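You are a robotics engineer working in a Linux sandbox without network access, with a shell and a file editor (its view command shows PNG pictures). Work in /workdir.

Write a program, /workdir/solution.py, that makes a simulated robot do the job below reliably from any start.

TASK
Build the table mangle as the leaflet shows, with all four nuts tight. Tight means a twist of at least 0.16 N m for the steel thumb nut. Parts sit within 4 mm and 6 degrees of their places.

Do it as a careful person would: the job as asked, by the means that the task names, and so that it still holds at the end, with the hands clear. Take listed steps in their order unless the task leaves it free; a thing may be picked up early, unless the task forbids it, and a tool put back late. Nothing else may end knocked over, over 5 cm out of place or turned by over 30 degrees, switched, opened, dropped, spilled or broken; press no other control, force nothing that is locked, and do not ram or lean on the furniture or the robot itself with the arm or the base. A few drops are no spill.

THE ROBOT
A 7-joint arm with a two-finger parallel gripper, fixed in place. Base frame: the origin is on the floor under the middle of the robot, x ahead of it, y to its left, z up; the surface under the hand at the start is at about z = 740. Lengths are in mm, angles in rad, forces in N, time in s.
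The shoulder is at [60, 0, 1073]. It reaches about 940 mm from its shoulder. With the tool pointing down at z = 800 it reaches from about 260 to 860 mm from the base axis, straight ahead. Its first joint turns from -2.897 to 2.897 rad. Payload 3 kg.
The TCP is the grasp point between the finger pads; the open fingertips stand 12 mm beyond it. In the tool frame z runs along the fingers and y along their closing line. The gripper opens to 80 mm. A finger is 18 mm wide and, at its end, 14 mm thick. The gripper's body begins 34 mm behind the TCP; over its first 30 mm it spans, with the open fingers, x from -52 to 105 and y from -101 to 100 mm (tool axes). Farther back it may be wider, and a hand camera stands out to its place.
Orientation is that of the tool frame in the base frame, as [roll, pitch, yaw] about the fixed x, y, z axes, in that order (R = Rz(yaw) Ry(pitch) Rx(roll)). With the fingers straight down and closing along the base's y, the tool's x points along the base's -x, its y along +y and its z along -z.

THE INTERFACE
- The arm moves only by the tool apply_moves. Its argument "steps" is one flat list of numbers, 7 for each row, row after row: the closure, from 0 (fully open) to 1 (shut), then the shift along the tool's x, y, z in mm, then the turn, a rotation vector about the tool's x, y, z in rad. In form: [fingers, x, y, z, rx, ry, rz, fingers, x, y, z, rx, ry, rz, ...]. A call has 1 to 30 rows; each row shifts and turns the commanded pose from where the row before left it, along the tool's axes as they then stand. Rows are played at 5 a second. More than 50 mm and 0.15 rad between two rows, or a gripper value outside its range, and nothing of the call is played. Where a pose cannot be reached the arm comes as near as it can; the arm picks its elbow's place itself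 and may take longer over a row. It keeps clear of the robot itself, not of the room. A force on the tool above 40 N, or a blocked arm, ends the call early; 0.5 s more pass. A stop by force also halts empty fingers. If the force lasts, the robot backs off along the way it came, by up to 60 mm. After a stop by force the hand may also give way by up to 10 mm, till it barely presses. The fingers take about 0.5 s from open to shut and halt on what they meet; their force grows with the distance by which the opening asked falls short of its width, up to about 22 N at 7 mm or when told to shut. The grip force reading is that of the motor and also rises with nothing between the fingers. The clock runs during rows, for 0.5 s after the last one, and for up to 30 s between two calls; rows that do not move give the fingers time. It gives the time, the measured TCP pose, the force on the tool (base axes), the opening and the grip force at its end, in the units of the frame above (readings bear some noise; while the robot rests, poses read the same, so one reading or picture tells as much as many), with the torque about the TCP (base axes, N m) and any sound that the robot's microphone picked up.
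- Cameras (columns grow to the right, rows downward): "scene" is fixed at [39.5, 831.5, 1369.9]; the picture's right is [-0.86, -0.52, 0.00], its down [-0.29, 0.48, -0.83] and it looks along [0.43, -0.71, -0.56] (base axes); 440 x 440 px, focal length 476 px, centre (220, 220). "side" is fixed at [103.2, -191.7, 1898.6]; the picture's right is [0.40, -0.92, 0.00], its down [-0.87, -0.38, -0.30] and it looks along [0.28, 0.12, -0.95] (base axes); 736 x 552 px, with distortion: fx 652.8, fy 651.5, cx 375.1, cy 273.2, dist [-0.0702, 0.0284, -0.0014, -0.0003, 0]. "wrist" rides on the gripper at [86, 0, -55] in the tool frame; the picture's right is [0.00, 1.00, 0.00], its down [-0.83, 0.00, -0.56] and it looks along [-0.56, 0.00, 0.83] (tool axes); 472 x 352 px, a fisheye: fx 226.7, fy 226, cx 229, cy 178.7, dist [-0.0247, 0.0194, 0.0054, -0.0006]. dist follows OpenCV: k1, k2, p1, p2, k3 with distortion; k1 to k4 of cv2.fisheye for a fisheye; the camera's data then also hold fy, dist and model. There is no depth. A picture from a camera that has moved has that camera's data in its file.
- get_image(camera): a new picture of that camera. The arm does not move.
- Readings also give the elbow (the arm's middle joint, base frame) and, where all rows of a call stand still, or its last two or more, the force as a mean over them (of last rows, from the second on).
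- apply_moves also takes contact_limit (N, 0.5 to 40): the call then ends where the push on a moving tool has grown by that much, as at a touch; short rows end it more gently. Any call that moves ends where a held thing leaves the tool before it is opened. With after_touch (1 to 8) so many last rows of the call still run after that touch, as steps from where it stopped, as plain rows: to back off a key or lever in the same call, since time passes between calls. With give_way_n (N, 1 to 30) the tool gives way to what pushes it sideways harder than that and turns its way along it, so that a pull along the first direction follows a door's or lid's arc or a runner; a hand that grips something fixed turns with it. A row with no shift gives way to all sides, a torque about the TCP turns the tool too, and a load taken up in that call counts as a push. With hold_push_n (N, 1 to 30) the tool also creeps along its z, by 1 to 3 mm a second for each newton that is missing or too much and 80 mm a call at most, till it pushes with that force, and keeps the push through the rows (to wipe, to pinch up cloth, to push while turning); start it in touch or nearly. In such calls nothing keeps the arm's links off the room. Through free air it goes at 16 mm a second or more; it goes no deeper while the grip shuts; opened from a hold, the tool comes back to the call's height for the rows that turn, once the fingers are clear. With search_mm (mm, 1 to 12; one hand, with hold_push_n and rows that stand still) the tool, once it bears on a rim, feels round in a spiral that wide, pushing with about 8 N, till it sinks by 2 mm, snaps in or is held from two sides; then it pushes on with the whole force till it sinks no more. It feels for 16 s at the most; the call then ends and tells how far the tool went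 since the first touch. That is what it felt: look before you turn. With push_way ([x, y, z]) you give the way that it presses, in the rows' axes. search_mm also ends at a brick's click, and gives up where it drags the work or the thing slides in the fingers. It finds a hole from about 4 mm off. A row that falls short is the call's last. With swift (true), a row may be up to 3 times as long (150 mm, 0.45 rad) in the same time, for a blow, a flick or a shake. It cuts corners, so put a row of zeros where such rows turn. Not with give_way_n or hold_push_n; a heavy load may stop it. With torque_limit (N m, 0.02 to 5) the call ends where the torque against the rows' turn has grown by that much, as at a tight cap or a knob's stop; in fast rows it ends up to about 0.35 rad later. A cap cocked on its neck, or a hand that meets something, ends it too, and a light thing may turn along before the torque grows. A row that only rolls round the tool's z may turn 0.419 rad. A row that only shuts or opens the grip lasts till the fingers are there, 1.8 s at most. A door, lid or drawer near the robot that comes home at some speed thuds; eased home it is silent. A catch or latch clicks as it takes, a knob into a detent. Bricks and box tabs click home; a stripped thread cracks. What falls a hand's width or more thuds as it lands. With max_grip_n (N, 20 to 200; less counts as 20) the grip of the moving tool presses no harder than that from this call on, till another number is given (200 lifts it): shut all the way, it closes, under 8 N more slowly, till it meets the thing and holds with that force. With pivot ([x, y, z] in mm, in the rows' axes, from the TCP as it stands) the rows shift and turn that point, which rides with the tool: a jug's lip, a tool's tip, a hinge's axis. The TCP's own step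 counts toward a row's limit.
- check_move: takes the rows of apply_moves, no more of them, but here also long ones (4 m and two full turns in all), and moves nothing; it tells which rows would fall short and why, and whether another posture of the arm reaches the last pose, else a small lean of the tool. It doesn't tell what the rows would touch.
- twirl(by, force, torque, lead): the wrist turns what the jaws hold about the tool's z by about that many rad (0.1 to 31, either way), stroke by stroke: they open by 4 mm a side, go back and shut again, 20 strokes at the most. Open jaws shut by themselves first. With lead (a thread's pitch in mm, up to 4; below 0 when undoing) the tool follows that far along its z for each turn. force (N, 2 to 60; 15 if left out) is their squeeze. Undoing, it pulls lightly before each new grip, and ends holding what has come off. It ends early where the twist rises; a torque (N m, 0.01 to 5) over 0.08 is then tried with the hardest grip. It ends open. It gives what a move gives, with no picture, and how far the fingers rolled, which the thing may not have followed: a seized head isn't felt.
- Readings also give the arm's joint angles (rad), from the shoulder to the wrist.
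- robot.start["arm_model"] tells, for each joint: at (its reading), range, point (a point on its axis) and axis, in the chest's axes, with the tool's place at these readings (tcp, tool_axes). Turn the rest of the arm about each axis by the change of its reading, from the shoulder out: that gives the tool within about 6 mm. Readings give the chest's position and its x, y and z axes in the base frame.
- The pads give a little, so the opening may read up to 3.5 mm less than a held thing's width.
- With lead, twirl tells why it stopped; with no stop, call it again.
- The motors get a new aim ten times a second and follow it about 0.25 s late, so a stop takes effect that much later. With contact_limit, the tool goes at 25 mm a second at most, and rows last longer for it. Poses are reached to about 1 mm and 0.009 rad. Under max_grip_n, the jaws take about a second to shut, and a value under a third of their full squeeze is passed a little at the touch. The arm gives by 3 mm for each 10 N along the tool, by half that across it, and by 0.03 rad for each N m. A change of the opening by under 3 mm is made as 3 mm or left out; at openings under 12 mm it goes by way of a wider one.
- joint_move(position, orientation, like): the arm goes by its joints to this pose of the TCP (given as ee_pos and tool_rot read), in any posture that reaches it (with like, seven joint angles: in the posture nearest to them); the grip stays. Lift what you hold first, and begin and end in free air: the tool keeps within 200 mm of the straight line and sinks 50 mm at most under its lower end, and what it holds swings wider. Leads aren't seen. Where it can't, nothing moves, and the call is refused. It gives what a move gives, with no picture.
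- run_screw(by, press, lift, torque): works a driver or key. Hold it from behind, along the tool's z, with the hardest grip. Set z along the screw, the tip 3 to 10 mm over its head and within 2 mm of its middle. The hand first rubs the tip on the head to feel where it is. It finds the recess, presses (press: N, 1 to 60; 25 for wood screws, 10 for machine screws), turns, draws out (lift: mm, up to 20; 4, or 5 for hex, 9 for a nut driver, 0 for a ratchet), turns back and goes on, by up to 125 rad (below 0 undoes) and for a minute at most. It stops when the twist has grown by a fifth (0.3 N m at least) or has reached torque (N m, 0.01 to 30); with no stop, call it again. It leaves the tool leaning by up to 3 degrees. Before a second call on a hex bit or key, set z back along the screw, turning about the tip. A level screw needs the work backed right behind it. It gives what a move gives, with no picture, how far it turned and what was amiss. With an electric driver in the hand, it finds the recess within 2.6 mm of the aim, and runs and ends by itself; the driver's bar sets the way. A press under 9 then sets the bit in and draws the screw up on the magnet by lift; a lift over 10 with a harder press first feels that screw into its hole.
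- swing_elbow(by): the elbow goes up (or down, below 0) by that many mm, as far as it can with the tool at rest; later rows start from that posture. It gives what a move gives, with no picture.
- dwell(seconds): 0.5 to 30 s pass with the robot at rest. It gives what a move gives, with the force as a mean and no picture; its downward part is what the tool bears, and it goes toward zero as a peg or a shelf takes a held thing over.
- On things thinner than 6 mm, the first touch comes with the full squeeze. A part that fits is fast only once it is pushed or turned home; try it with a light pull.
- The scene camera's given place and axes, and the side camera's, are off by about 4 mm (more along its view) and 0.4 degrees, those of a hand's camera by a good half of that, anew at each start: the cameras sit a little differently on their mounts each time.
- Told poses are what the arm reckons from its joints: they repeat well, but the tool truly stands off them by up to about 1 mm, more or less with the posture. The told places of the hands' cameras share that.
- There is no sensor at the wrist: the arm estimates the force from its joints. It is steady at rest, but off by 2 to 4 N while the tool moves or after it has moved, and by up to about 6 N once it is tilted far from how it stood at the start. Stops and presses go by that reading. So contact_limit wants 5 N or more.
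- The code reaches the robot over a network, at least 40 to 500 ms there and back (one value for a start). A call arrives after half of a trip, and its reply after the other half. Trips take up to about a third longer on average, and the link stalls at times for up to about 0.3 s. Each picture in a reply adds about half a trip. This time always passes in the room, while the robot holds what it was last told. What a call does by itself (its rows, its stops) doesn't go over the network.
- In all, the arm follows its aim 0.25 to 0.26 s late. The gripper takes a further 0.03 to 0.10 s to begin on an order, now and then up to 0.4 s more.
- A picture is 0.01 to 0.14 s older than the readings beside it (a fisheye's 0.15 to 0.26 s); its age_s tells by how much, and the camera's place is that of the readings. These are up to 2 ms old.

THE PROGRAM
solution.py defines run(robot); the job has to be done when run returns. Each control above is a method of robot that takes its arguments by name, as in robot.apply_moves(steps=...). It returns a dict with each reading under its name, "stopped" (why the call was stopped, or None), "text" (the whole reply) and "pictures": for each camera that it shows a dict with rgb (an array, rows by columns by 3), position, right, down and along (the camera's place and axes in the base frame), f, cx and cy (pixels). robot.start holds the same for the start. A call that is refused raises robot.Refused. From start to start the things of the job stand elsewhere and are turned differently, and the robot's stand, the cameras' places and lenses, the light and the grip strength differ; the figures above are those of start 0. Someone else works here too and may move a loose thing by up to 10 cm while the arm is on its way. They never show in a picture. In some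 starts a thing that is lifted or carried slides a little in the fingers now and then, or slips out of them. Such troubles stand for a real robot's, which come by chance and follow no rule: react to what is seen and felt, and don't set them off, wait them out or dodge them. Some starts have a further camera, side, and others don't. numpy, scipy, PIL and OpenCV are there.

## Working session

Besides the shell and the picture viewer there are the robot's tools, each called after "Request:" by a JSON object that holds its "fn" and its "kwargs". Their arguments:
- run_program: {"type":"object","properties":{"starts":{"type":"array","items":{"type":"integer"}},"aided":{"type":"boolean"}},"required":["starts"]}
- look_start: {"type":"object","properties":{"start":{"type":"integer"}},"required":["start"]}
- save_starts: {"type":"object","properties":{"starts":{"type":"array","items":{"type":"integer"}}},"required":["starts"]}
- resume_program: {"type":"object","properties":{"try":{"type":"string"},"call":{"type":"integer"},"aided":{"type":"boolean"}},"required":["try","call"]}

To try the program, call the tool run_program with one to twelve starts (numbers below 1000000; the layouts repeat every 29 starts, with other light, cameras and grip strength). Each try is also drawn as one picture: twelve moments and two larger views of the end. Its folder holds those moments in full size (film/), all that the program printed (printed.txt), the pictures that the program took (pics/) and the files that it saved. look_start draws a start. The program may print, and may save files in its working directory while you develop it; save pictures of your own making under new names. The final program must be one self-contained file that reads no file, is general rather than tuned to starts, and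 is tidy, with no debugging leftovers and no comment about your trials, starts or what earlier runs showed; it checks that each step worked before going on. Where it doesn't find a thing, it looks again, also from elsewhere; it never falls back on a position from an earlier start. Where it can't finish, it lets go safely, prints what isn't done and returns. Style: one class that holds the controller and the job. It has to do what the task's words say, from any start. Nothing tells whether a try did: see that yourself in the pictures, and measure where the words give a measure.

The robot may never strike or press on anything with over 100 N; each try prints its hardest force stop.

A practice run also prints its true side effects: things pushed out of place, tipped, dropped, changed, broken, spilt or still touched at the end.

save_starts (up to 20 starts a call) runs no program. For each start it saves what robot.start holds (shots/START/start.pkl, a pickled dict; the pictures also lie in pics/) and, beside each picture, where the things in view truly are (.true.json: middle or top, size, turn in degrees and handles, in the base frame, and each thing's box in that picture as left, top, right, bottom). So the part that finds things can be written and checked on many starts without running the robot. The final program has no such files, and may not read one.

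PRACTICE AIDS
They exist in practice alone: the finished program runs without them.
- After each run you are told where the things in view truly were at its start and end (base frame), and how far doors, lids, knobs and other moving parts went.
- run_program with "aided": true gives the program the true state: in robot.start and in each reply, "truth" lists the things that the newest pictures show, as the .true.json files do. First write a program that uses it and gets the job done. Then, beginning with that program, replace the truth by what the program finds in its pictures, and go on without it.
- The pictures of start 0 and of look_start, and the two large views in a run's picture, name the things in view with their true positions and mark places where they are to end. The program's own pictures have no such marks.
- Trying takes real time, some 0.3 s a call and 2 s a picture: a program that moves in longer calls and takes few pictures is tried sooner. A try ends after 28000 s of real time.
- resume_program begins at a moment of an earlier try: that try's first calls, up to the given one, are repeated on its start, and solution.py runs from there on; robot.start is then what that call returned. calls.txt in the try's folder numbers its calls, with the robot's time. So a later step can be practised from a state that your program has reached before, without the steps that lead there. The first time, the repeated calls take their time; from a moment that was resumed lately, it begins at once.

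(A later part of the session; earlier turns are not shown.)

```bash
cd /workdir; cat dev/src/a_geometry.py dev/src/b_models.py
```

```text
"""Builds the table mangle of the leaflet. Lengths are in mm, angles in rad, poses are 4x4 matrices."""
import itertools
from contextlib import suppress
from functools import lru_cache
from types import SimpleNamespace as Record

import cv2
import numpy as np
from scipy.sparse import csgraph, csr_matrix
from scipy.spatial import ConvexHull
from scipy.spatial.transform import Rotation

TABLE = 740.0
DEG = np.pi / 180
X, Y, Z = np.eye(3)


# ---------------------------------------------------------------- poses

def unit(v):
    v = np.asarray(v, float)
    return v / (np.linalg.norm(v, axis=-1, keepdims=True) + 1e-12)


def wrap(angle):
    return (angle + np.pi) % (2 * np.pi) - np.pi


def rot(vector):
    return Rotation.from_rotvec(vector).as_matrix()


def rotvec(R):
    return Rotation.from_matrix(R).as_rotvec()


def pose(p=(0, 0, 0), R=None):
    T = np.eye(4)
    T[:3, 3] = p
    if R is not None:
        T[:3, :3] = R
    return T


def inv(T):
    return pose(-T[:3, :3].T @ T[:3, 3], T[:3, :3].T)


def moved(T, points):
    return np.asarray(points, float) @ T[:3, :3].T + T[:3, 3]


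def shifted(T, by):
    return pose(T[:3, 3] + by, T[:3, :3])


def nudged(T, step):
    """T shifted and turned in its own axes."""
    return T @ pose(step[:3], rot(step[3:]))


def heading(T):
    return np.arctan2(T[1, 0], T[0, 0])


def pointing_down(direction):
    """The orientation of a vertical tool whose x, the camera's side, has this heading."""
    return rot(Z * direction) @ np.diag([1.0, -1.0, -1.0])


def between(A, B, share):
    return pose(A[:3, 3] + share * (B[:3, 3] - A[:3, 3]), A[:3, :3] @ rot(share * rotvec(A[:3, :3].T @ B[:3, :3])))


def gap_between(A, B):
    """Distance and angle between two poses."""
    return np.linalg.norm(A[:3, 3] - B[:3, 3]), np.linalg.norm(rotvec(A[:3, :3].T @ B[:3, :3]))


# ---------------------------------------------------------------- shapes

def box(x, y, z, fillet=0.0, seen=True, turn=None):
    """A box from its three spans. An unseen solid has no edges worth looking for."""
    spans = np.array([x, y, z], float)
    return Record(centre=spans.mean(1), half=np.ptp(spans, axis=1) / 2, R=np.eye(3) if turn is None else turn,
                  round=False, fillet=fillet, seen=seen)


def drum(centre, diameter, length, axis=Z, seen=True):
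    R = np.eye(3) if axis[2] else rot(np.cross(Z, axis) * np.pi / 2)
    return Record(centre=np.array(centre, float), half=np.array([diameter, diameter, length]) / 2, R=R,
                  round=True, fillet=0.0, seen=seen)


def bundle(solids):
    return Record(centre=np.array([s.centre for s in solids]), half=np.array([s.half for s in solids]),
                  R=np.array([s.R for s in solids]), round=np.array([s.round for s in solids]))


def solids_at(solids, T):
    return Record(centre=moved(T, solids.centre), half=solids.half, R=T[:3, :3] @ solids.R, round=solids.round)


def joined(bundles):
    return Record(**{key: np.concatenate([getattr(b, key) for b in bundles]) for key in ("centre", "half", "R", "round")})


def inside(solids, points):
    local = np.abs(np.einsum("psi,sij->psj", points[:, None] - solids.centre, solids.R))
    radius = np.hypot(local[..., 0], local[..., 1])
    return ((local < solids.half).all(2) & (~solids.round | (radius < solids.half[:, 0]))).any(1)


def hidden(solids, eye, points, grow):
    """Which points the solids, grown by a margin, hide from the eye."""
    half = np.maximum(solids.half + grow, 0.1)
    start = np.einsum("si,sij->sj", eye - solids.centre, solids.R)
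    ray = np.einsum("pi,sij->psj", points - eye, solids.R) + 1e-9
    low, high = (-half - start) / ray, (half - start) / ray
    enter, leave = np.minimum(low, high).max(2), np.maximum(low, high).min(2)
    a = (ray[..., :2] ** 2).sum(2)
    middle = -(ray[..., :2] * start[:, :2]).sum(2) / a
    chord = middle ** 2 - ((start[:, :2] ** 2).sum(1) - half[:, 0] ** 2) / a
    chord = np.where(solids.round, np.sign(chord) * np.sqrt(np.abs(chord)), np.inf)
    return (np.maximum(np.maximum(enter, middle - chord), 0) < np.minimum(np.minimum(leave, middle + chord), 1)).any(1)


def ring(count):
    angle = (np.arange(count) + 0.5) * 2 * np.pi / count
    return np.c_[np.cos(angle), np.sin(angle), 0 * angle]


CORNERS = np.array(list(itertools.product((-1.0, 1.0), repeat=3)))
RIMS = np.array([out + end * Z for out in ring(16) for end in (-1, 1)])


def edge_samples(solid, spacing):
    """Rows of: point, tangent, the normals of the two faces, their widths, and the radius of the rounding."""
    half, rows = solid.half, []

    def along(length):
        count = max(2, int(2 * length / spacing)) if length > 0.1 else 0
        return ((np.arange(count) + 0.5) / max(count, 1) * 2 - 1) * length

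    if solid.round:
        for end, out in itertools.product((-1, 1), ring(max(12, int(2 * np.pi * half[0] / spacing)))):
            rows.append((out * half[0] + end * half[2] * Z, np.cross(Z, out), out, end * Z, 2 * half[2], 2 * half[0], 0))
        for side, z in itertools.product((-1, 1), along(half[2])):
            rows.append((z * Z, side * Z, 0 * Z, 0 * Z, 0, 0, half[0]))
    else:
        core, axes = half - solid.fillet, np.eye(3)
        for i, one, other in itertools.product(range(3), (-1, 1), (-1, 1)):
            j, k = (i + 1) % 3, (i + 2) % 3
            a, b = one * axes[j], other * axes[k]
            rows += [(s * axes[i] + a * core[j] + b * core[k], axes[i], a, b, 2 * half[k], 2 * half[j], solid.fillet)
                     for s in along(core[i])]
    return [np.r_[solid.centre + solid.R @ p, solid.R @ t, solid.R @ a, solid.R @ b, rest] for p, t, a, b, *rest in rows]


def make_shape(solids, holes=(), spacing=3.0, **facts):
    """Solids with their visible edges. A hole is (x, y, bottom, top, diameter) and runs along z."""
    whole = bundle(solids)
    rows = np.array([row for s in solids if s.seen for row in edge_samples(s, spacing)]).reshape(-1, 15)
    point, a, b, radius = rows[:, :3], rows[:, 6:9], rows[:, 9:12], rows[:, 14:]
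    corner = point + radius * (a + b)
    buried = np.any([inside(whole, corner + 0.3 * way) for way in (a + b, a - b, b - a)], axis=0)
    rows = list(rows[~buried | ~a.any(1)])
    for (x, y, bottom, top, diameter), out in itertools.product(holes, ring(16)):
        for z, face in ((bottom, -Z), (top, Z)):
            rows.append(np.r_[(x, y, z) + out * diameter / 2, np.cross(Z, out), face, face, 99, 99, 0])
    hull = np.concatenate([s.centre + ((RIMS if s.round else CORNERS) * s.half) @ s.R.T for s in solids])
    return Record(solids=whole, edges=np.array(rows), hull=hull, **facts)


def separation(a, b):
    """A lower bound on the distance between boxes, pair by pair; a and b are (centre, half, R)."""
    R = np.swapaxes(a[2], -1, -2) @ b[2]
    t = np.einsum("ni,nij->nj", b[0] - a[0], a[2])
    size, ha, hb = np.abs(R), a[1], b[1]
    faces_a = np.abs(t) - ha - np.einsum("nij,nj->ni", size, hb)
    faces_b = np.abs(np.einsum("ni,nij->nj", t, R)) - hb - np.einsum("nij,ni->nj", size, ha)
    one, two = [1, 2, 0], [2, 0, 1]
    across = (np.abs(t[:, two, None] * R[:, one] - t[:, one, None] * R[:, two])
              - ha[:, one, None] * size[:, two] - ha[:, two, None] * size[:, one]
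              - hb[:, None, one] * size[:, :, two] - hb[:, None, two] * size[:, :, one])
    length = np.sqrt(np.maximum(1 - R ** 2, 1e-9))
    across = np.where(length > 0.05, across / length, -np.inf)
    return np.maximum(np.maximum(faces_a.max(1), faces_b.max(1)), across.max((1, 2)))


def clearance(mover, poses, fixed, enough=30.0):
    """For each pose, how far the mover's solids stay from the fixed ones, counted up to `enough`."""
    poses = np.asarray(poses).reshape(-1, 4, 4)
    centre = np.einsum("pij,sj->psi", poses[:, :3, :3], mover.centre) + poses[:, None, :3, 3]
    R = poses[:, None, :3, :3] @ mover.R
    reach = np.einsum("psij,sj->psi", np.abs(R), mover.half)
    extent = np.einsum("fij,fj->fi", np.abs(fixed.R), fixed.half)
    p, s, f = np.nonzero((np.abs(centre[:, :, None] - fixed.centre) < reach[:, :, None] + extent + enough).all(3))
    least = np.full(len(poses), enough)
    if len(p):
        np.minimum.at(least, p, separation((centre[p, s], mover.half[s], R[p, s]), (fixed.centre[f], fixed.half[f], fixed.R[f])))
    return least


# ---------------------------------------------------------------- the kit and the hand
# A part's frame has its origin in the middle, x along its length and z up as it is built in. The base's frame has
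# its origin on the table amid the four rods, with the pegs on the -x side and the crank on the -y side.

ROD_X, ROD_Y, ROD_TOP = 26.0, 110.0, 165.0
ROD_LEDGE = 147.0  # where the thread ends and the rod grows thicker
PEG_X, PEG_Y, PEG_TOP = -55.0, 60.0, 75.0
PLATE = 12.0
SIDES = (1, -1)
RACK_HEIGHT = 44.0
NUT_PITCH, NUT_TORQUE, THREAD_LENGTH = 1.25, 0.3, 9.5
FINGERTIP = 12.4
LENS = pose((85.6, 0, -55.1), rot(Y * -34.25 * DEG) @ rot(Z * 90 * DEG))  # the hand's camera in the tool's frame
ROD_ROOM = 84.0  # the rods pass beside the palm till their tips are this far behind the TCP
LEAFLET, LEAFLET_LEAN = (297.0, 423.0), rot(Y * -61.6 * DEG)


def rests(*ways):
    """The poses in which a part may lie on the table, from their turns and heights."""
    return [pose((0, 0, TABLE + height), rot(np.multiply(turn, DEG))) for turn, height in ways]


def part(form, colour, half, solids, holes, lies, grip, either_way_up=True):
    """A part of the kit. `body` outlines its coloured bulk; `grip` is where the TCP holds it for building."""
    body = {"collar": RIMS, "roller": RIMS[:, ::-1]}.get(form, CORNERS) * half
    if colour == "steel":  # steel flanks and rims only mirror the table
        body = body[body[:, 2] > 0] - (form == "pan") * np.sign(body[body[:, 2] > 0]) * (2.5, 2.5, 0)
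    return make_shape(solids, holes, 2.0 if form == "collar" else 3.0, form=form, colour=colour, half=np.array(half, float),
                      body=body, rests=rests(*lies), grip=np.array(grip, float), either_way_up=either_way_up)


def bar(colour, height, notch, grip):
    top = height / 2
    solids = [box((-38, 38), (-12, 12), (-top, top - notch))]
    lies = [(0 * Z, top), (90 * X, 12)]
    if notch:
        solids += [box(span, (-12, 12), (-top, top)) for span in ((-38, -8), (8, 38))]
        lies += [(180 * X, top), (90 * Y, 38)]
    holes = [(x, 0, -top, top, 8.2) for x in (-ROD_X, ROD_X)]
    return part("bar", colour, (38, 12, top), solids, holes, lies, Z * (grip - top), not notch)


def collar(colour, diameter, height, hub, bore, grip):
    radius, top = diameter / 2, height / 2
    solids = [drum((0, 0, hub / 2), diameter, height - hub)] + [drum((0, 0, hub / 2 - top), 16, hub, seen=False)] * (hub > 0)
    return part("collar", colour, (radius, radius, top), solids, [(0, 0, -top, top, bore)],
                [(0 * Z, top), (90 * X, radius)], Z * (grip - top))


def board():
    holes = [(x, 0, -7, 7, 8.4) for x in (-PEG_Y, PEG_Y)]
    return part("board", "wood", (90, 24, 7), [box((-90, 90), (-24, 24), (-7, 7))], holes, [(0 * Z, 7)], 11.4 * Z)


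def pan():
    """Of the pan, only the rim shows clear edges."""
    solids = [box((-84, 84), (-29, 29), (-9, 3), seen=False)]
    for side in SIDES:
        solids.append(box((-80, 80), (side * 28.1, side * 30), (6.75, 8.65), fillet=0.95))
        solids.append(box((side * 82.1, side * 85), (-25, 25), (6.25, 9.15), fillet=1.45))
    return part("pan", "steel", (85, 30, 9), solids, [], [(0 * Z, 9)], 5 * Z, False)


def roller(colour, on_table, *crank):
    """Held a little off its middle, a roller shows one end to the hand's camera."""
    solids = [drum((0, 0, 0), 40.1, 185.8, X), drum((0, 0, 0), 34.4, 191.8, X), drum((0, 0, 0), 11.8, 255, X), *crank]
    return part("roller", colour, (95, 20, 20), solids, [], [(0 * Z, RACK_HEIGHT), on_table], (12, 0, -2))


def base_shape():
    solids = [box((-74.6, 49.6), (-149.3, 149.3), (0, PLATE + 0.5), fillet=3)]
    for y in SIDES:
        solids.append(box((-40, 40), (y * ROD_Y - 12, y * ROD_Y + 12), (0, 40), fillet=2))
        solids += [drum((x * ROD_X, y * ROD_Y, (40 + ROD_TOP) / 2), 7.4, ROD_TOP - 40) for x in SIDES]
        solids += [drum((PEG_X, y * PEG_Y, 37), 16, 50), drum((PEG_X, y * PEG_Y, PEG_TOP - 7), 8, 14)]
        solids += [box((x * 34 - 2, x * 34 + 2), (y * 43 - 10, y * 43 + 10), (PLATE, PLATE + 6), seen=False) for x in SIDES]
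        solids.append(box((-11.5, 11.5), (y * 87, y * 98), (PLATE, PLATE + 6), seen=False))
    return make_shape(solids, spacing=5.0, form="fixture", colour="green")


def rack_shape():
    """The rollers' rack, in the frame of the crank roller lying in it."""
    solids = [box((-55, 55), (-152, 36), (-RACK_HEIGHT, 6 - RACK_HEIGHT))]
    solids += [box((x * 39, x * 53), (y - 31, y + 31), (-RACK_HEIGHT, -3), seen=False) for x in SIDES for y in (0, -110)]
    return make_shape(solids, form="fixture", colour="wood")


def leaflet_shape():
    """The leaflet on its stand, from the middle of its foot."""
    sheet = box((0, LEAFLET[0]), (-LEAFLET[1] / 2, LEAFLET[1] / 2), (-2, 0), turn=LEAFLET_LEAN)
    sheet.centre = LEAFLET_LEAN @ sheet.centre
    return make_shape([sheet, box((100, 190), (-200, 200), (0, 170), seen=False)], spacing=10.0, form="fixture", colour="paper")


SHAPES = {
    "base": base_shape(),
    "rack": rack_shape(),
    "leaflet": leaflet_shape(),
    "crank roller": roller("cream", (-4.3 * Y, 27), drum((141, 0, 0), 75, 12, X), drum((159, 0, 0), 64, 26, X, seen=False)),
    "plain roller": roller("wood", (0 * Z, 20)),
    "feed board": board(),
    "drip pan": pan(),
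    "pressure pad": bar("blue", 14, 0, 14),
    "brass bridge": bar("yellow", 10, 0, 14),
    "red buffer": collar("red", 19.6, 17.6, 0, 8.2, 16),
    "cream bearing": bar("cream", 40, 13, 26),
    "black bearing": bar("black", 24, 12, 18),
    "thumb nut": collar("steel", 25.7, 16, 5, 7.4, 14),
}


def seats(kind, height, xs=(0,), ys=(0,), turn=0):
    return [Record(kind=kind, pose=pose((x, y, height), rot(Z * turn * DEG))) for y in ys for x in xs]


RODS, ENDS = (-ROD_X, ROD_X), (ROD_Y, -ROD_Y)
STEPS = [  # the leaflet's steps, with each part's place on the base
    *seats("black bearing", 52, ys=ENDS), *seats("drip pan", 21, turn=90), *seats("crank roller", 58, turn=-90),
    *seats("cream bearing", 85, ys=ENDS), *seats("plain roller", 98, turn=90), *seats("pressure pad", 112, ys=ENDS),
    *seats("red buffer", 128, RODS, ENDS), *seats("brass bridge", 142, ys=ENDS), *seats("thumb nut", 155, RODS, ENDS),
    *seats("feed board", 69, xs=(PEG_X,), turn=90)]


@lru_cache(maxsize=None)
def fingers(opening):
    """The two fingers in the tool's frame."""
    solids = []
    for side in SIDES:
        inner = opening / 2
        solids.append(box((-9, 9), (side * inner, side * (inner + 14)), (-12, FINGERTIP)))
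        solids.append(box((-10.5, 10.5), (side * (inner + 6.5), side * (inner + 18.5)), (-27, 5), turn=rot(X * side * 20 * DEG)))
        solids.append(box((-10.5, 10.5), (side * inner, side * (inner + 26)), (-34, -22)))
    return bundle(solids)


PALM = bundle([box((-17, 17), (-104, 100), (-60, -34)), box((-20, 20), (-104, 104), (-125, -60))])
WRIST = bundle([box((-54, -29), (-16, 16), (-78, -42)), box((-44, 44), (-90, 60), (-160, -95)), drum((0, 0, -220), 92, 120),
                box((72, 108), (-14, 14), (-82, -45)), box((20, 80), (-10, 10), (-100, -66))])


@lru_cache(maxsize=None)
def hand(opening):
    return joined([fingers(opening), PALM, WRIST])
```

```bash
cd /workdir; cat dev/src/c_vision.py dev/src/d_detect.py
```

```text
# ---------------------------------------------------------------- pictures

def camera_pose(picture):
    u, _, vt = np.linalg.svd(np.array([picture["right"], picture["down"], picture["along"]], float).T)
    return pose(picture["position"], u @ vt)


def make_view(picture, hand=None):
    """A picture with its camera. `told` is the camera's pose as told, `pose` the best knowledge of it."""
    told = camera_pose(picture)
    return Record(rgb=cv2.GaussianBlur(picture["rgb"].astype(np.float32), (0, 0), 0.6), told=told, pose=told, hand=hand,
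                  focal=np.array([picture["f"], picture.get("fy", picture["f"])]), fisheye=picture.get("model") == "fisheye",
                  centre=np.array([picture["cx"], picture["cy"]]), dist=np.array(picture.get("dist", [0] * 4), float))


def project(view, points, camera=None):
    """Pixels of points; those outside the lens's field land far outside the picture."""
    q = moved(inv(view.pose if camera is None else camera), points)
    off = np.hypot(q[..., 0], q[..., 1]) + 1e-9
    angle = np.arctan2(off, q[..., 2])
    if view.fisheye:
        radius = angle * np.polyval([*view.dist[::-1], 1], np.minimum(angle, 1.3) ** 2)
    else:
        radius = np.tan(np.minimum(angle, 1.4))
    return q[..., :2] * (radius / off)[..., None] * view.focal + view.centre


def rays(view, pixels):
    m = (np.asarray(pixels, float) - view.centre) / view.focal
    radius = np.linalg.norm(m, axis=-1, keepdims=True) + 1e-9
    angle = radius if view.fisheye else np.arctan(radius)
    for _ in range(4 if view.fisheye else 0):
        angle = radius / np.polyval([*view.dist[::-1], 1], angle ** 2)
    return np.concatenate([m / radius * np.sin(angle), np.cos(angle)], -1) @ view.pose[:3, :3].T


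def on_level(view, pixels, z):
    """Where the rays of pixels meet a level plane."""
    way, eye = rays(view, pixels), view.pose[:3, 3]
    return eye + way * ((z - eye[2]) / np.minimum(way[..., 2], -1e-3))[..., None]


def in_frame(view, pixels, border=3):
    ok = ((pixels > border) & (pixels < np.array(view.rgb.shape[1::-1]) - 1 - border)).all(-1)
    return ok & (np.linalg.norm((pixels - view.centre) / view.focal, axis=-1) < 1.0)


def sample(image, pixels):
    grid = np.asarray(pixels, np.float32)
    values = cv2.remap(image, grid.reshape(len(grid), -1, 2), None, cv2.INTER_LINEAR, borderMode=cv2.BORDER_REPLICATE)
    return values.reshape(grid.shape[:-1] + image.shape[2:])


def visible_edges(shape, T, view, others):
    """The edge points of a shape at T that the view shows, in the shape's frame, with their normals in the picture."""
    rows, eye = shape.edges, moved(inv(T), view.pose[:3, 3])
    core, tangent, a, b, radius = rows[:, :3], rows[:, 3:6], rows[:, 6:9], rows[:, 9:12], rows[:, 14]
    distance = np.linalg.norm(eye - core, axis=1)
    to_eye = (eye - core) / distance[:, None]
    facing = np.c_[(a * to_eye).sum(1), (b * to_eye).sum(1)]
    flank = ~a.any(1)
    outline = flank | ((facing > 0).sum(1) == 1)
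    out = unit(np.cross(tangent, to_eye))
    out *= np.where(flank | ((out * (a + b)).sum(1) > 0), 1, -1)[:, None]
    across = eye - core - ((eye - core) * tangent).sum(1, keepdims=True) * tangent
    graze = np.minimum(radius / (np.linalg.norm(across, axis=1) + 1e-9), 0.9)[:, None]
    points = core + radius[:, None] * (out * np.sqrt(1 - graze ** 2) + unit(across) * graze)
    face_width = np.where(facing > 0, facing * rows[:, 12:14] * (view.focal[0] / distance)[:, None], 99).min(1)
    weight = np.where(outline | (a == b).all(1), 1.0, 0.5) * np.where(face_width < 2.5, 0.3, 1)
    world = moved(T, points)
    pixels = project(view, world)
    step = project(view, moved(T, points + 0.5 * tangent)) - pixels
    keep = np.flatnonzero((outline | (facing > 0).all(1) & (radius == 0)) & in_frame(view, pixels))
    keep = keep[~hidden(shape.solids, eye, points[keep] + 1.5 * to_eye[keep], -0.3)]
    cover = [s for s in (others, view.hand) if s is not None]
    if cover:
        keep = keep[~hidden(joined(cover), view.pose[:3, 3], moved(T, points[keep] + 3 * to_eye[keep]), 0.7)]
    weight *= np.minimum(np.linalg.norm(step, axis=1) * 2 / (view.focal[0] / distance), 1)
    return Record(view=view, points=points[keep], pixels=pixels[keep], weight=weight[keep], outline=outline[keep],
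                  normal=unit(step[keep, ::-1] * (1, -1)))


def edge_profiles(seen, reach):
    """The contrast across each edge point, at half pixel steps from -reach to reach, between 0 and 1."""
    offsets = np.arange(-reach - 0.5, reach + 1, 0.5)
    line = seen.pixels[:, None] + offsets[:, None] * seen.normal[:, None]
    sideways = seen.normal[:, None, ::-1] * (1, -1)
    colour = sum(sample(seen.view.rgb, line + k * sideways) for k in (-1, 0, 1)) / 3
    contrast = np.linalg.norm(colour[:, 2:] - colour[:, :-2], axis=2) / (cv2.blur(colour.mean(2), (15, 1))[:, 1:-1] + 30)
    return offsets[1:-1], contrast / (contrast + 0.08)


def nearest_edges(seen, reach):
    """For each edge point, the offset of the best edge near it and that edge's strength."""
    offsets, strength = edge_profiles(seen, np.ceil(reach))
    left, mid, right = strength[:, :-2], strength[:, 1:-1], strength[:, 2:]
    merit = np.where((mid >= left) & (mid > right), mid * np.exp(-0.5 * (offsets[1:-1] / reach) ** 2), 0)
    row, best = np.arange(len(mid)), merit.argmax(1)
    left, mid, right = left[row, best], mid[row, best], right[row, best]
    offset = offsets[1:-1][best] + 0.25 * (right - left) / np.maximum(2 * mid - left - right, 1e-6)
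    found = merit[row, best] > 0
    return np.where(found, offset, 0), np.where(found, np.clip((mid - 0.25) / 0.35, 0, 1), 0)


def fit(shape, start, views, spread, axes=np.eye(3), others=None, search=0, mount=None):
    """Lays a shape's edges on those of the pictures.

    `spread` is how far the pose may be off: shifts along and turns about `axes`. With `search`, poses that lie up to
    that many pixels away are tried first. With `mount`, the cameras' common correction is fitted as well.
    Returns the pose, the share of its edges that were found, their number, and the correction."""
    spread = np.r_[spread, np.zeros(6) if mount is None else (2.5, 2.5, 2.5, 0.005, 0.005, 0.005)]
    free = np.flatnonzero(spread)

    def state(values):
        step = np.zeros(12)
        step[free] = values * spread[free]
        T = pose(start[:3, 3] + axes @ step[:3], rot(axes @ step[3:6]) @ start[:3, :3])
        return T, None if mount is None else nudged(mount, step[6:])

    def offsets(values, sights):
        T, correction = state(values)
        cameras = [None if mount is None else s.view.told @ correction for s in sights]
        return np.concatenate([((project(s.view, moved(T, s.points), c) - s.pixels) * s.normal).sum(1)
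                               for s, c in zip(sights, cameras)])

    def look(values):
        T, correction = state(values)
        for view in views if mount is not None else ():
            view.pose = view.told @ correction
        sights = [s for s in (visible_edges(shape, T, view, others) for view in views) if len(s.points)]
        if sum(len(s.points) for s in sights) < 10:
            return None, None, None
        slope = np.array([offsets(values + 0.01 * e, sights) for e in np.eye(len(free))]).T / 0.01
        return sights, slope, np.concatenate([s.weight for s in sights])

    values, draws = np.zeros(len(free)), np.random.default_rng(0)
    lost = Record(pose=start, score=0.0, count=0, mount=mount)
    for width in (1.0, 0.35) if search else ():
        sights, slope, weight = look(values)
        if sights is None:
            return lost
        strength = np.concatenate([edge_profiles(s, search)[1] for s in sights])
        strength = cv2.GaussianBlur(np.pad(strength ** 2, ((0, 0), (2, 2))), (5, 1), 1.0)
        trials = np.r_[[0 * values], draws.normal(0, width, (400 * len(free), len(free)))]
        column = np.clip(np.rint(2 * (trials @ slope.T + search) + 2).astype(int), 0, strength.shape[1] - 1)
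        merit = strength[np.arange(len(weight)), column] @ weight / weight.sum()
        values = values + trials[np.argmax(merit - 0.004 * ((values + trials) ** 2).sum(1))]
    for reach in (3.0, 2.0, 1.5, 1.5):
        sights, slope, weight = look(values)
        if sights is None:
            return lost
        offset, strength = np.concatenate([nearest_edges(s, reach) for s in sights], axis=1)
        step = np.zeros(len(free))
        for tolerance in (reach, reach / 2, reach / 3):
            trust = weight * strength / (1 + ((offset - slope @ step) / tolerance) ** 2) ** 2
            step = np.linalg.solve(slope.T * trust @ slope + np.eye(len(free)), slope.T @ (trust * offset) - values)
        values = values + step
    agree = strength * np.exp(-0.5 * ((offset - slope @ step) / 0.8) ** 2)
    T, correction = state(values)
    for view in views if mount is not None else ():
        view.pose = view.told @ correction
    return Record(pose=T, score=agree @ weight / weight.sum(), count=weight.sum(), mount=correction)


# ---------------------------------------------------------------- finding things

REAL = 0.8  # the least merit of a part that counts as seen


def tints(rgb):
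    """Red and blue against green, and the brightness, all as logarithms."""
    r, g, b = np.moveaxis(np.log(rgb + 6), -1, 0)
    return np.stack([r - g, b - g, g], -1)


def is_green(view):
    red, blue, _ = np.moveaxis(tints(view.rgb), -1, 0)
    return (red + blue < -0.42) & (red < -0.2) & (blue < -0.08)


def search_patch(views, masks, size, lay, seeds):
    """Finds a rectangle that the masks show. It is laid by `lay` at an (x, y, heading) near one of the seeds."""
    grid = np.array(list(itertools.product(np.linspace(-1, 1, 9), repeat=2)))
    inner, border = grid * (np.array(size) / 2 - 8), grid[np.abs(grid).max(1) == 1] * (np.array(size) / 2 + 12)
    points = moved(lay, np.pad(np.r_[inner, border], ((0, 0), (0, 1))))
    sign = np.r_[np.full(len(inner), 1 / len(inner)), np.full(len(border), -0.7 / len(border))]
    draws = np.random.default_rng(0)
    for width in (40, 20, 10, 5, 2):
        world = points @ np.swapaxes(rot(np.outer(seeds[:, 2], Z)), 1, 2) + (seeds * (1, 1, 0))[:, None]
        pixels = [project(view, world) for view in views]
        merit = sum(sample(mask.astype(np.float32), p) * in_frame(view, p) for view, mask, p in zip(views, masks, pixels)) @ sign
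        best = seeds[np.argsort(-merit)[:12]]
        seeds = np.r_[best, np.repeat(best, 40, 0) + draws.normal(0, width, (40 * len(best), 3)) * (1, 1, 0.005)]
    return pose((*best[0, :2], TABLE), rot(Z * best[0, 2])), merit.max()


def find_base(views):
    """Roughly where the green base stands, its pegs toward the robot, or None."""
    masks, draws = [is_green(view) for view in views], np.random.default_rng(0)
    points = np.concatenate([on_level(view, np.argwhere(mask)[:, ::-1], TABLE + PLATE) for view, mask in zip(views, masks)])
    points = points[np.abs(np.linalg.norm((points - SHOULDER)[:, :2], axis=1) - 550) < 350]
    if len(points) < 100:
        return None
    seeds = np.c_[draws.choice(points, 2000)[:, :2], draws.uniform(0, np.pi, 2000)]
    T, merit = search_patch(views, masks, (124, 300), pose((0, 0, TABLE + PLATE)), seeds)
    T = T @ HALF_TURNS[int(T[:3, 0] @ (T[:3, 3] - SHOULDER) < 0)]
    return T @ pose((14, 0, 0)) if merit > 0.4 else None


def find_leaflet(views, base):
    """The pose of the leaflet, which stands behind the base, or None."""
    draws = np.random.default_rng(0)
    points = moved(base, draws.uniform((80, -400, 0), (400, 400, 0), (1500, 3)))
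    seeds = np.c_[points[:, :2], heading(base) + draws.uniform(-0.6, 0.6, 1500)]
    lay = pose((0, 0, TABLE), LEAFLET_LEAN) @ pose((LEAFLET[0] / 2, 0, 0))
    T, _ = search_patch(views, [view.colours["paper"] for view in views], LEAFLET, lay, seeds)
    result = fit(SHAPES["leaflet"], T, views, (10, 10, 0, 0, 0, 0.03), search=12)
    return result if result.score > 0.4 else None


def covered(view, solids, grow):
    """The pixels whose rays meet any of the solids."""
    height, width = view.rgb.shape[:2]
    eye, ways = view.pose[:3, 3], view.fan @ view.pose[:3, :3].T
    distance = np.linalg.norm(solids.centre - eye, axis=1)
    cone = np.arcsin(np.minimum((np.linalg.norm(solids.half, axis=1) + 2 * grow) / distance, 1))
    mask = (ways @ unit(solids.centre - eye).T > np.where(cone < 1.5, np.cos(cone), -1)).any(2)
    mask[mask] = hidden(solids, eye, eye + 2000 * ways[mask], grow)
    return cv2.resize(mask.astype(np.uint8), (width, height), interpolation=cv2.INTER_NEAREST) > 0


def sort_colours(view, base):
    """Adds to the view a mask for each colour, judged against the table top round each pixel."""
    height, width = view.rgb.shape[:2]
    grid = np.stack(np.meshgrid(np.arange(width), np.arange(height)), -1)
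    view.fan = rays(view, grid[::2, ::2] + 0.5) @ view.pose[:3, :3]
    view.open = in_frame(view, grid, 1) & (view.hand is None or ~covered(view, view.hand, 1.5))
    ground = moved(inv(base), on_level(view, grid, TABLE))
    tint = tints(view.rgb)
    greyish = view.open & (np.abs(tint[..., :2] - (-0.1, 0.02)) < (0.16, 0.17)).all(2) & (tint[..., 2] > 4)
    near = greyish & (np.abs(ground[..., :2]) < (230, 600)).all(2)
    usual = np.median(tint[near if near.sum() > 500 else view.open], 0)
    table = usual
    for size in (20, 8):
        like = (view.open & (np.abs(tint - table) < (0.06, 0.08, 0.45)).all(2)).astype(np.float32)[..., None]
        sums = cv2.GaussianBlur(np.concatenate([tint * like, like], 2)[::4, ::4], (0, 0), size / 2)
        sums = cv2.resize(sums, (width, height))
        table = (sums[..., :3] + 0.02 * table) / (sums[..., 3:] + 0.02)
    red, blue, light = np.moveaxis(tint - table, -1, 0)
    warm = red - blue
    view.colours = {name: mask & view.open for name, mask in {
        "table": (np.abs(red) < 0.07) & (np.abs(blue) < 0.1) & (light > -0.6) & (light < 0.2),
        "red": (red > 0.45) & (blue > -0.45),
        "blue": (blue - red > 0.4) & (blue > 0.15),
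        "green": (red + blue < -0.35) & (red < -0.17) & (blue < -0.08),
        "yellow": (blue < -0.34) & (red > 0.08) & (red < 0.62),
        "black": (light < -0.72) & (red > -0.13) & (red < 0.3) & (np.abs(blue) < 0.25),
        "cream": (warm > 0.15) & (blue > -0.45) & (red > 0.02) & (red < 0.3) & (light > -0.55),
        "paper": (red > 0.02) & (red < 0.3) & (blue > -0.3) & (light > 0.1),
    }.items()}
    view.colours["wood"] = view.colours["yellow"] | view.colours["cream"]
    view.colours["steel"] = view.open & ~np.any([view.colours[c] for c in ("table", "red", "blue", "green", "yellow")], 0)
    top = cv2.morphologyEx(view.colours["table"].astype(np.uint8), cv2.MORPH_OPEN, np.ones((9, 9)))
    if top.any():
        cv2.fillConvexPoly(top, cv2.convexHull(cv2.findNonZero(top)), 1)
    view.over_table, view.shades = (top > 0) | (np.abs(ground[..., :2]) < (130, 200)).all(2), {}
    return view


def solids_of(things):
    return joined([solids_at(SHAPES[thing.kind].solids, thing.pose) for thing in things])


def evidence(view, colour, known):
    """+1 where the view shows the colour and no known thing accounts for it, -1 where it shows open ground, else 0."""
    shown, blank = view.colours[colour], ~view.open
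    for thing in known:
        key = thing.kind, thing.pose.tobytes()
        if key not in view.shades:
            view.shades[key] = covered(view, solids_of([thing]), 6 if thing.kind == "leaflet" else 2)
        alike = thing.kind in ("leaflet", "crank roller") or thing.kind != "base" and colour in (
            SHAPES[thing.kind].colour, "steel", "cream", "black", "wood", "yellow")
        blank = blank | view.shades[key] & (alike | ~shown)
    return np.where(blank, 0, np.where(shown, 1, -1)).astype(np.float32)


def outline_match(shape, poses, views, images, margin=3.0):
    """For each pose: how well its outline bounds the evidence, from -2 to 1, and how many whole views that rests on."""
    total, sighted = np.zeros((2, len(poses)))
    body = shape.body @ np.swapaxes(poses[:, :3, :3], 1, 2) + poses[:, None, :3, 3]
    for view, image in zip(views, images):
        which = np.flatnonzero(np.linalg.norm((project(view, poses[:, :3, 3]) - view.centre) / view.focal, axis=1) < 1.15)
        if not len(which):
            continue
        corners = body[which] - view.pose[:3, 3]
        sight = unit(corners.mean(1))
        right = unit(np.cross(view.pose[:3, 1], sight))
        flat = corners @ np.stack([right, np.cross(sight, right), sight], -1)
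        outermost = np.argmax(flat[..., :2] / np.maximum(flat[..., 2:], 1) @ ring(12)[:, :2].T, axis=1)
        polygon = np.take_along_axis(corners, outermost[..., None], 1)
        side = np.roll(polygon, -1, 1) - polygon
        out = np.cross(side, sight[:, None])
        length = np.linalg.norm(out, axis=2)[..., None]
        points = (polygon + view.pose[:3, 3])[:, :, None] + side[:, :, None] * np.array([[0.17], [0.5], [0.83]])
        inner, outer = (project(view, points + depth * unit(out)[:, :, None]) for depth in (-margin, margin))
        inner, outer = (sample(image, p) * in_frame(view, p, 0) for p in (inner, outer))
        share = length / (3 * length.sum(1, keepdims=True) + 1e-9)
        total[which] += (share * (inner - np.maximum(outer, 0))).sum((1, 2))
        sighted[which] += (share * np.abs(inner)).sum((1, 2))
    return total / (sighted + 0.15), sighted


def laid(rest, steps):
    """A resting pose shifted and turned by each of the steps."""
    poses = np.tile(rest, (len(steps), 1, 1))
    poses[:, :3, :3] = rot(steps[:, 3:] * Z) @ rot(steps[:, 3:] * (1, 1, 0)) @ rest[:3, :3]
    poses[:, :3, 3] += steps[:, :3]
    return poses


def ranked(shape, rest, steps, views, images, coarseness):
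    """The steps in the order of how well they lay the shape on the evidence."""
    match, sighted = outline_match(shape, laid(rest, steps), views, images, 3 + coarseness * 0.55 * (shape.half[1] - 3))
    return steps[np.argsort(-match * (1 - 0.5 / (1 + sighted)))]


def guess_pose(shape, rest, views, images, spot, tumbled):
    """The pose near a spot whose outline best bounds the evidence. A tumbled part may lie higher up and aslant."""
    draws, (length, width, _) = np.random.default_rng(0), shape.half
    spread = np.array([0.2 * length + 2, 0.3 * width + 2, 8 * tumbled, 0.3 * tumbled, 0.3 * tumbled, 0.6 * width / length])
    steps = np.tile(spot + (0, 0, 12 * tumbled, 0, 0, 0), (600 if tumbled else 160, 1))
    steps[::2, 5] = draws.uniform(0, 2 * np.pi, len(steps) // 2)
    for coarseness in np.geomspace(1.2, 0.15, 9 if tumbled else 6):
        noise = draws.normal(0, coarseness, steps.shape) * spread
        noise[:, :3] = np.einsum("nij,nj->ni", rot(steps[:, 3:] * Z), noise[:, :3])
        best = ranked(shape, rest, np.r_[steps[::10], steps + noise], views, images, min(coarseness, 1))[:8]
        steps = np.repeat(best, 30 if tumbled else 10, 0)
    return laid(rest, best)[0]


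def likely_spots(shape, views, images):
    """Distinct places on the table, with headings, where the evidence suggests the shape; the likeliest first."""
    draws, seeds = np.random.default_rng(0), []
    for view, image in zip(views, images):
        fresh = cv2.erode(((image > 0) & view.over_table).astype(np.uint8), np.ones((2, 2)))
        _, labels, stats, _ = cv2.connectedComponentsWithStats(fresh)
        for label in np.flatnonzero(stats[1:, cv2.CC_STAT_AREA] >= 8) + 1:
            points = on_level(view, draws.choice(np.argwhere(labels == label), 100)[:, ::-1], shape.rests[0][2, 3])
            distance = np.median(np.linalg.norm(points - view.pose[:3, 3], axis=1))
            area = stats[label, cv2.CC_STAT_AREA] * (distance / view.focal[0]) ** 2
            if distance < 650 and area > 0.4 * shape.half[0] * shape.half[1]:
                x, y = np.linalg.eigh(np.cov(points[:, :2].T))[1][:, 1]
                turns = np.arctan2(y, x) + draws.normal(0, 1, 100) * np.resize((0.1, 2), 100)
                slide = draws.uniform(-1, 1, 100) * (shape.half[0] - shape.half[1]) * np.resize((0.2, 0.8, 0.8), 100)
                points = np.where(np.resize((True, False, False), (100, 1)), points.mean(0), points)
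                seeds += list(np.c_[points[:, :2] + slide[:, None] * np.c_[np.cos(turns), np.sin(turns)], np.zeros((100, 3)), turns])
    spots = ranked(shape, shape.rests[0], draws.permutation(seeds)[:4000], views, images, 1) if seeds else []
    while len(spots):
        yield spots[0]
        spots = spots[np.linalg.norm(spots[:, :2] - spots[0, :2], axis=1) > 0.4 * shape.half[0] + 12]


def best_views(shape, T, views, others, count=4):
    """The views that show most of a shape, and show it largest."""
    worth = [visible_edges(shape, T, view, others).weight.sum() / np.linalg.norm(view.pose[:3, 3] - T[:3, 3]) for view in views]
    return [views[i] for i in np.argsort(worth)[::-1][:count] if worth[i] > 0]


def refine(kind, T, views, known, tumbled=False):
    """Fits a loose part's edges near T. The result's merit is near 1 for a real part and lower for a false one."""
    shape, others = SHAPES[kind], solids_of(known)
    lean = 0.06 if tumbled else 0.01 * (shape.form == "roller")
    spread = (3, 3, 2 if lean else 0.5, lean, lean, 2.5 / shape.half[0])
    result = fit(shape, T, best_views(shape, T, views, others), spread, others=others, search=5)
    match = outline_match(shape, result.pose[None], views, [evidence(view, shape.colour, known) for view in views])[0][0]
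    buried = inside(solids_of([thing for thing in known if thing.kind != "drip pan"]), result.pose[None, :3, 3])[0]
    result.merit = result.score * result.count / (result.count + 15) + 0.5 * match - buried
    result.tumbled = tumbled
    return result


def identify(kind, spot, views, known, images, tumbled):
    """The best fit of a part near a spot among the ways it may lie, or None. A tie goes to the upright one."""
    shape, fits = SHAPES[kind], []
    for rest in shape.rests:
        T = guess_pose(shape, rest, views, images, spot, tumbled)
        two_ways = kind == "crank roller" or not shape.either_way_up and abs(rest[2, 1]) > 0.9
        if outline_match(shape, T[None], views, images)[0][0] > 0.3:
            fits += [refine(kind, pose(T[:3, 3], rot(Z * turn) @ T[:3, :3]), views, known, tumbled)
                     for turn in (0, np.pi)[:1 + two_ways]]
    return max(fits, key=lambda result: result.merit + 0.08 * (result.pose[2, 2] > 0.9), default=None)


def find_part(kind, views, known, tumbled=False):
    """The likeliest part of this kind that the views show besides the known things, or None."""
    images = [evidence(view, SHAPES[kind].colour, known) for view in views]
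    best = Record(merit=REAL, pose=None)
    for spot in itertools.islice(likely_spots(SHAPES[kind], views, images), 6):
        result = identify(kind, spot, views, known, images, tumbled)
        if result is not None and result.merit > best.merit:
            best = result
        if best.merit > REAL + 0.25:
            break
    return None if best.pose is None else best
```

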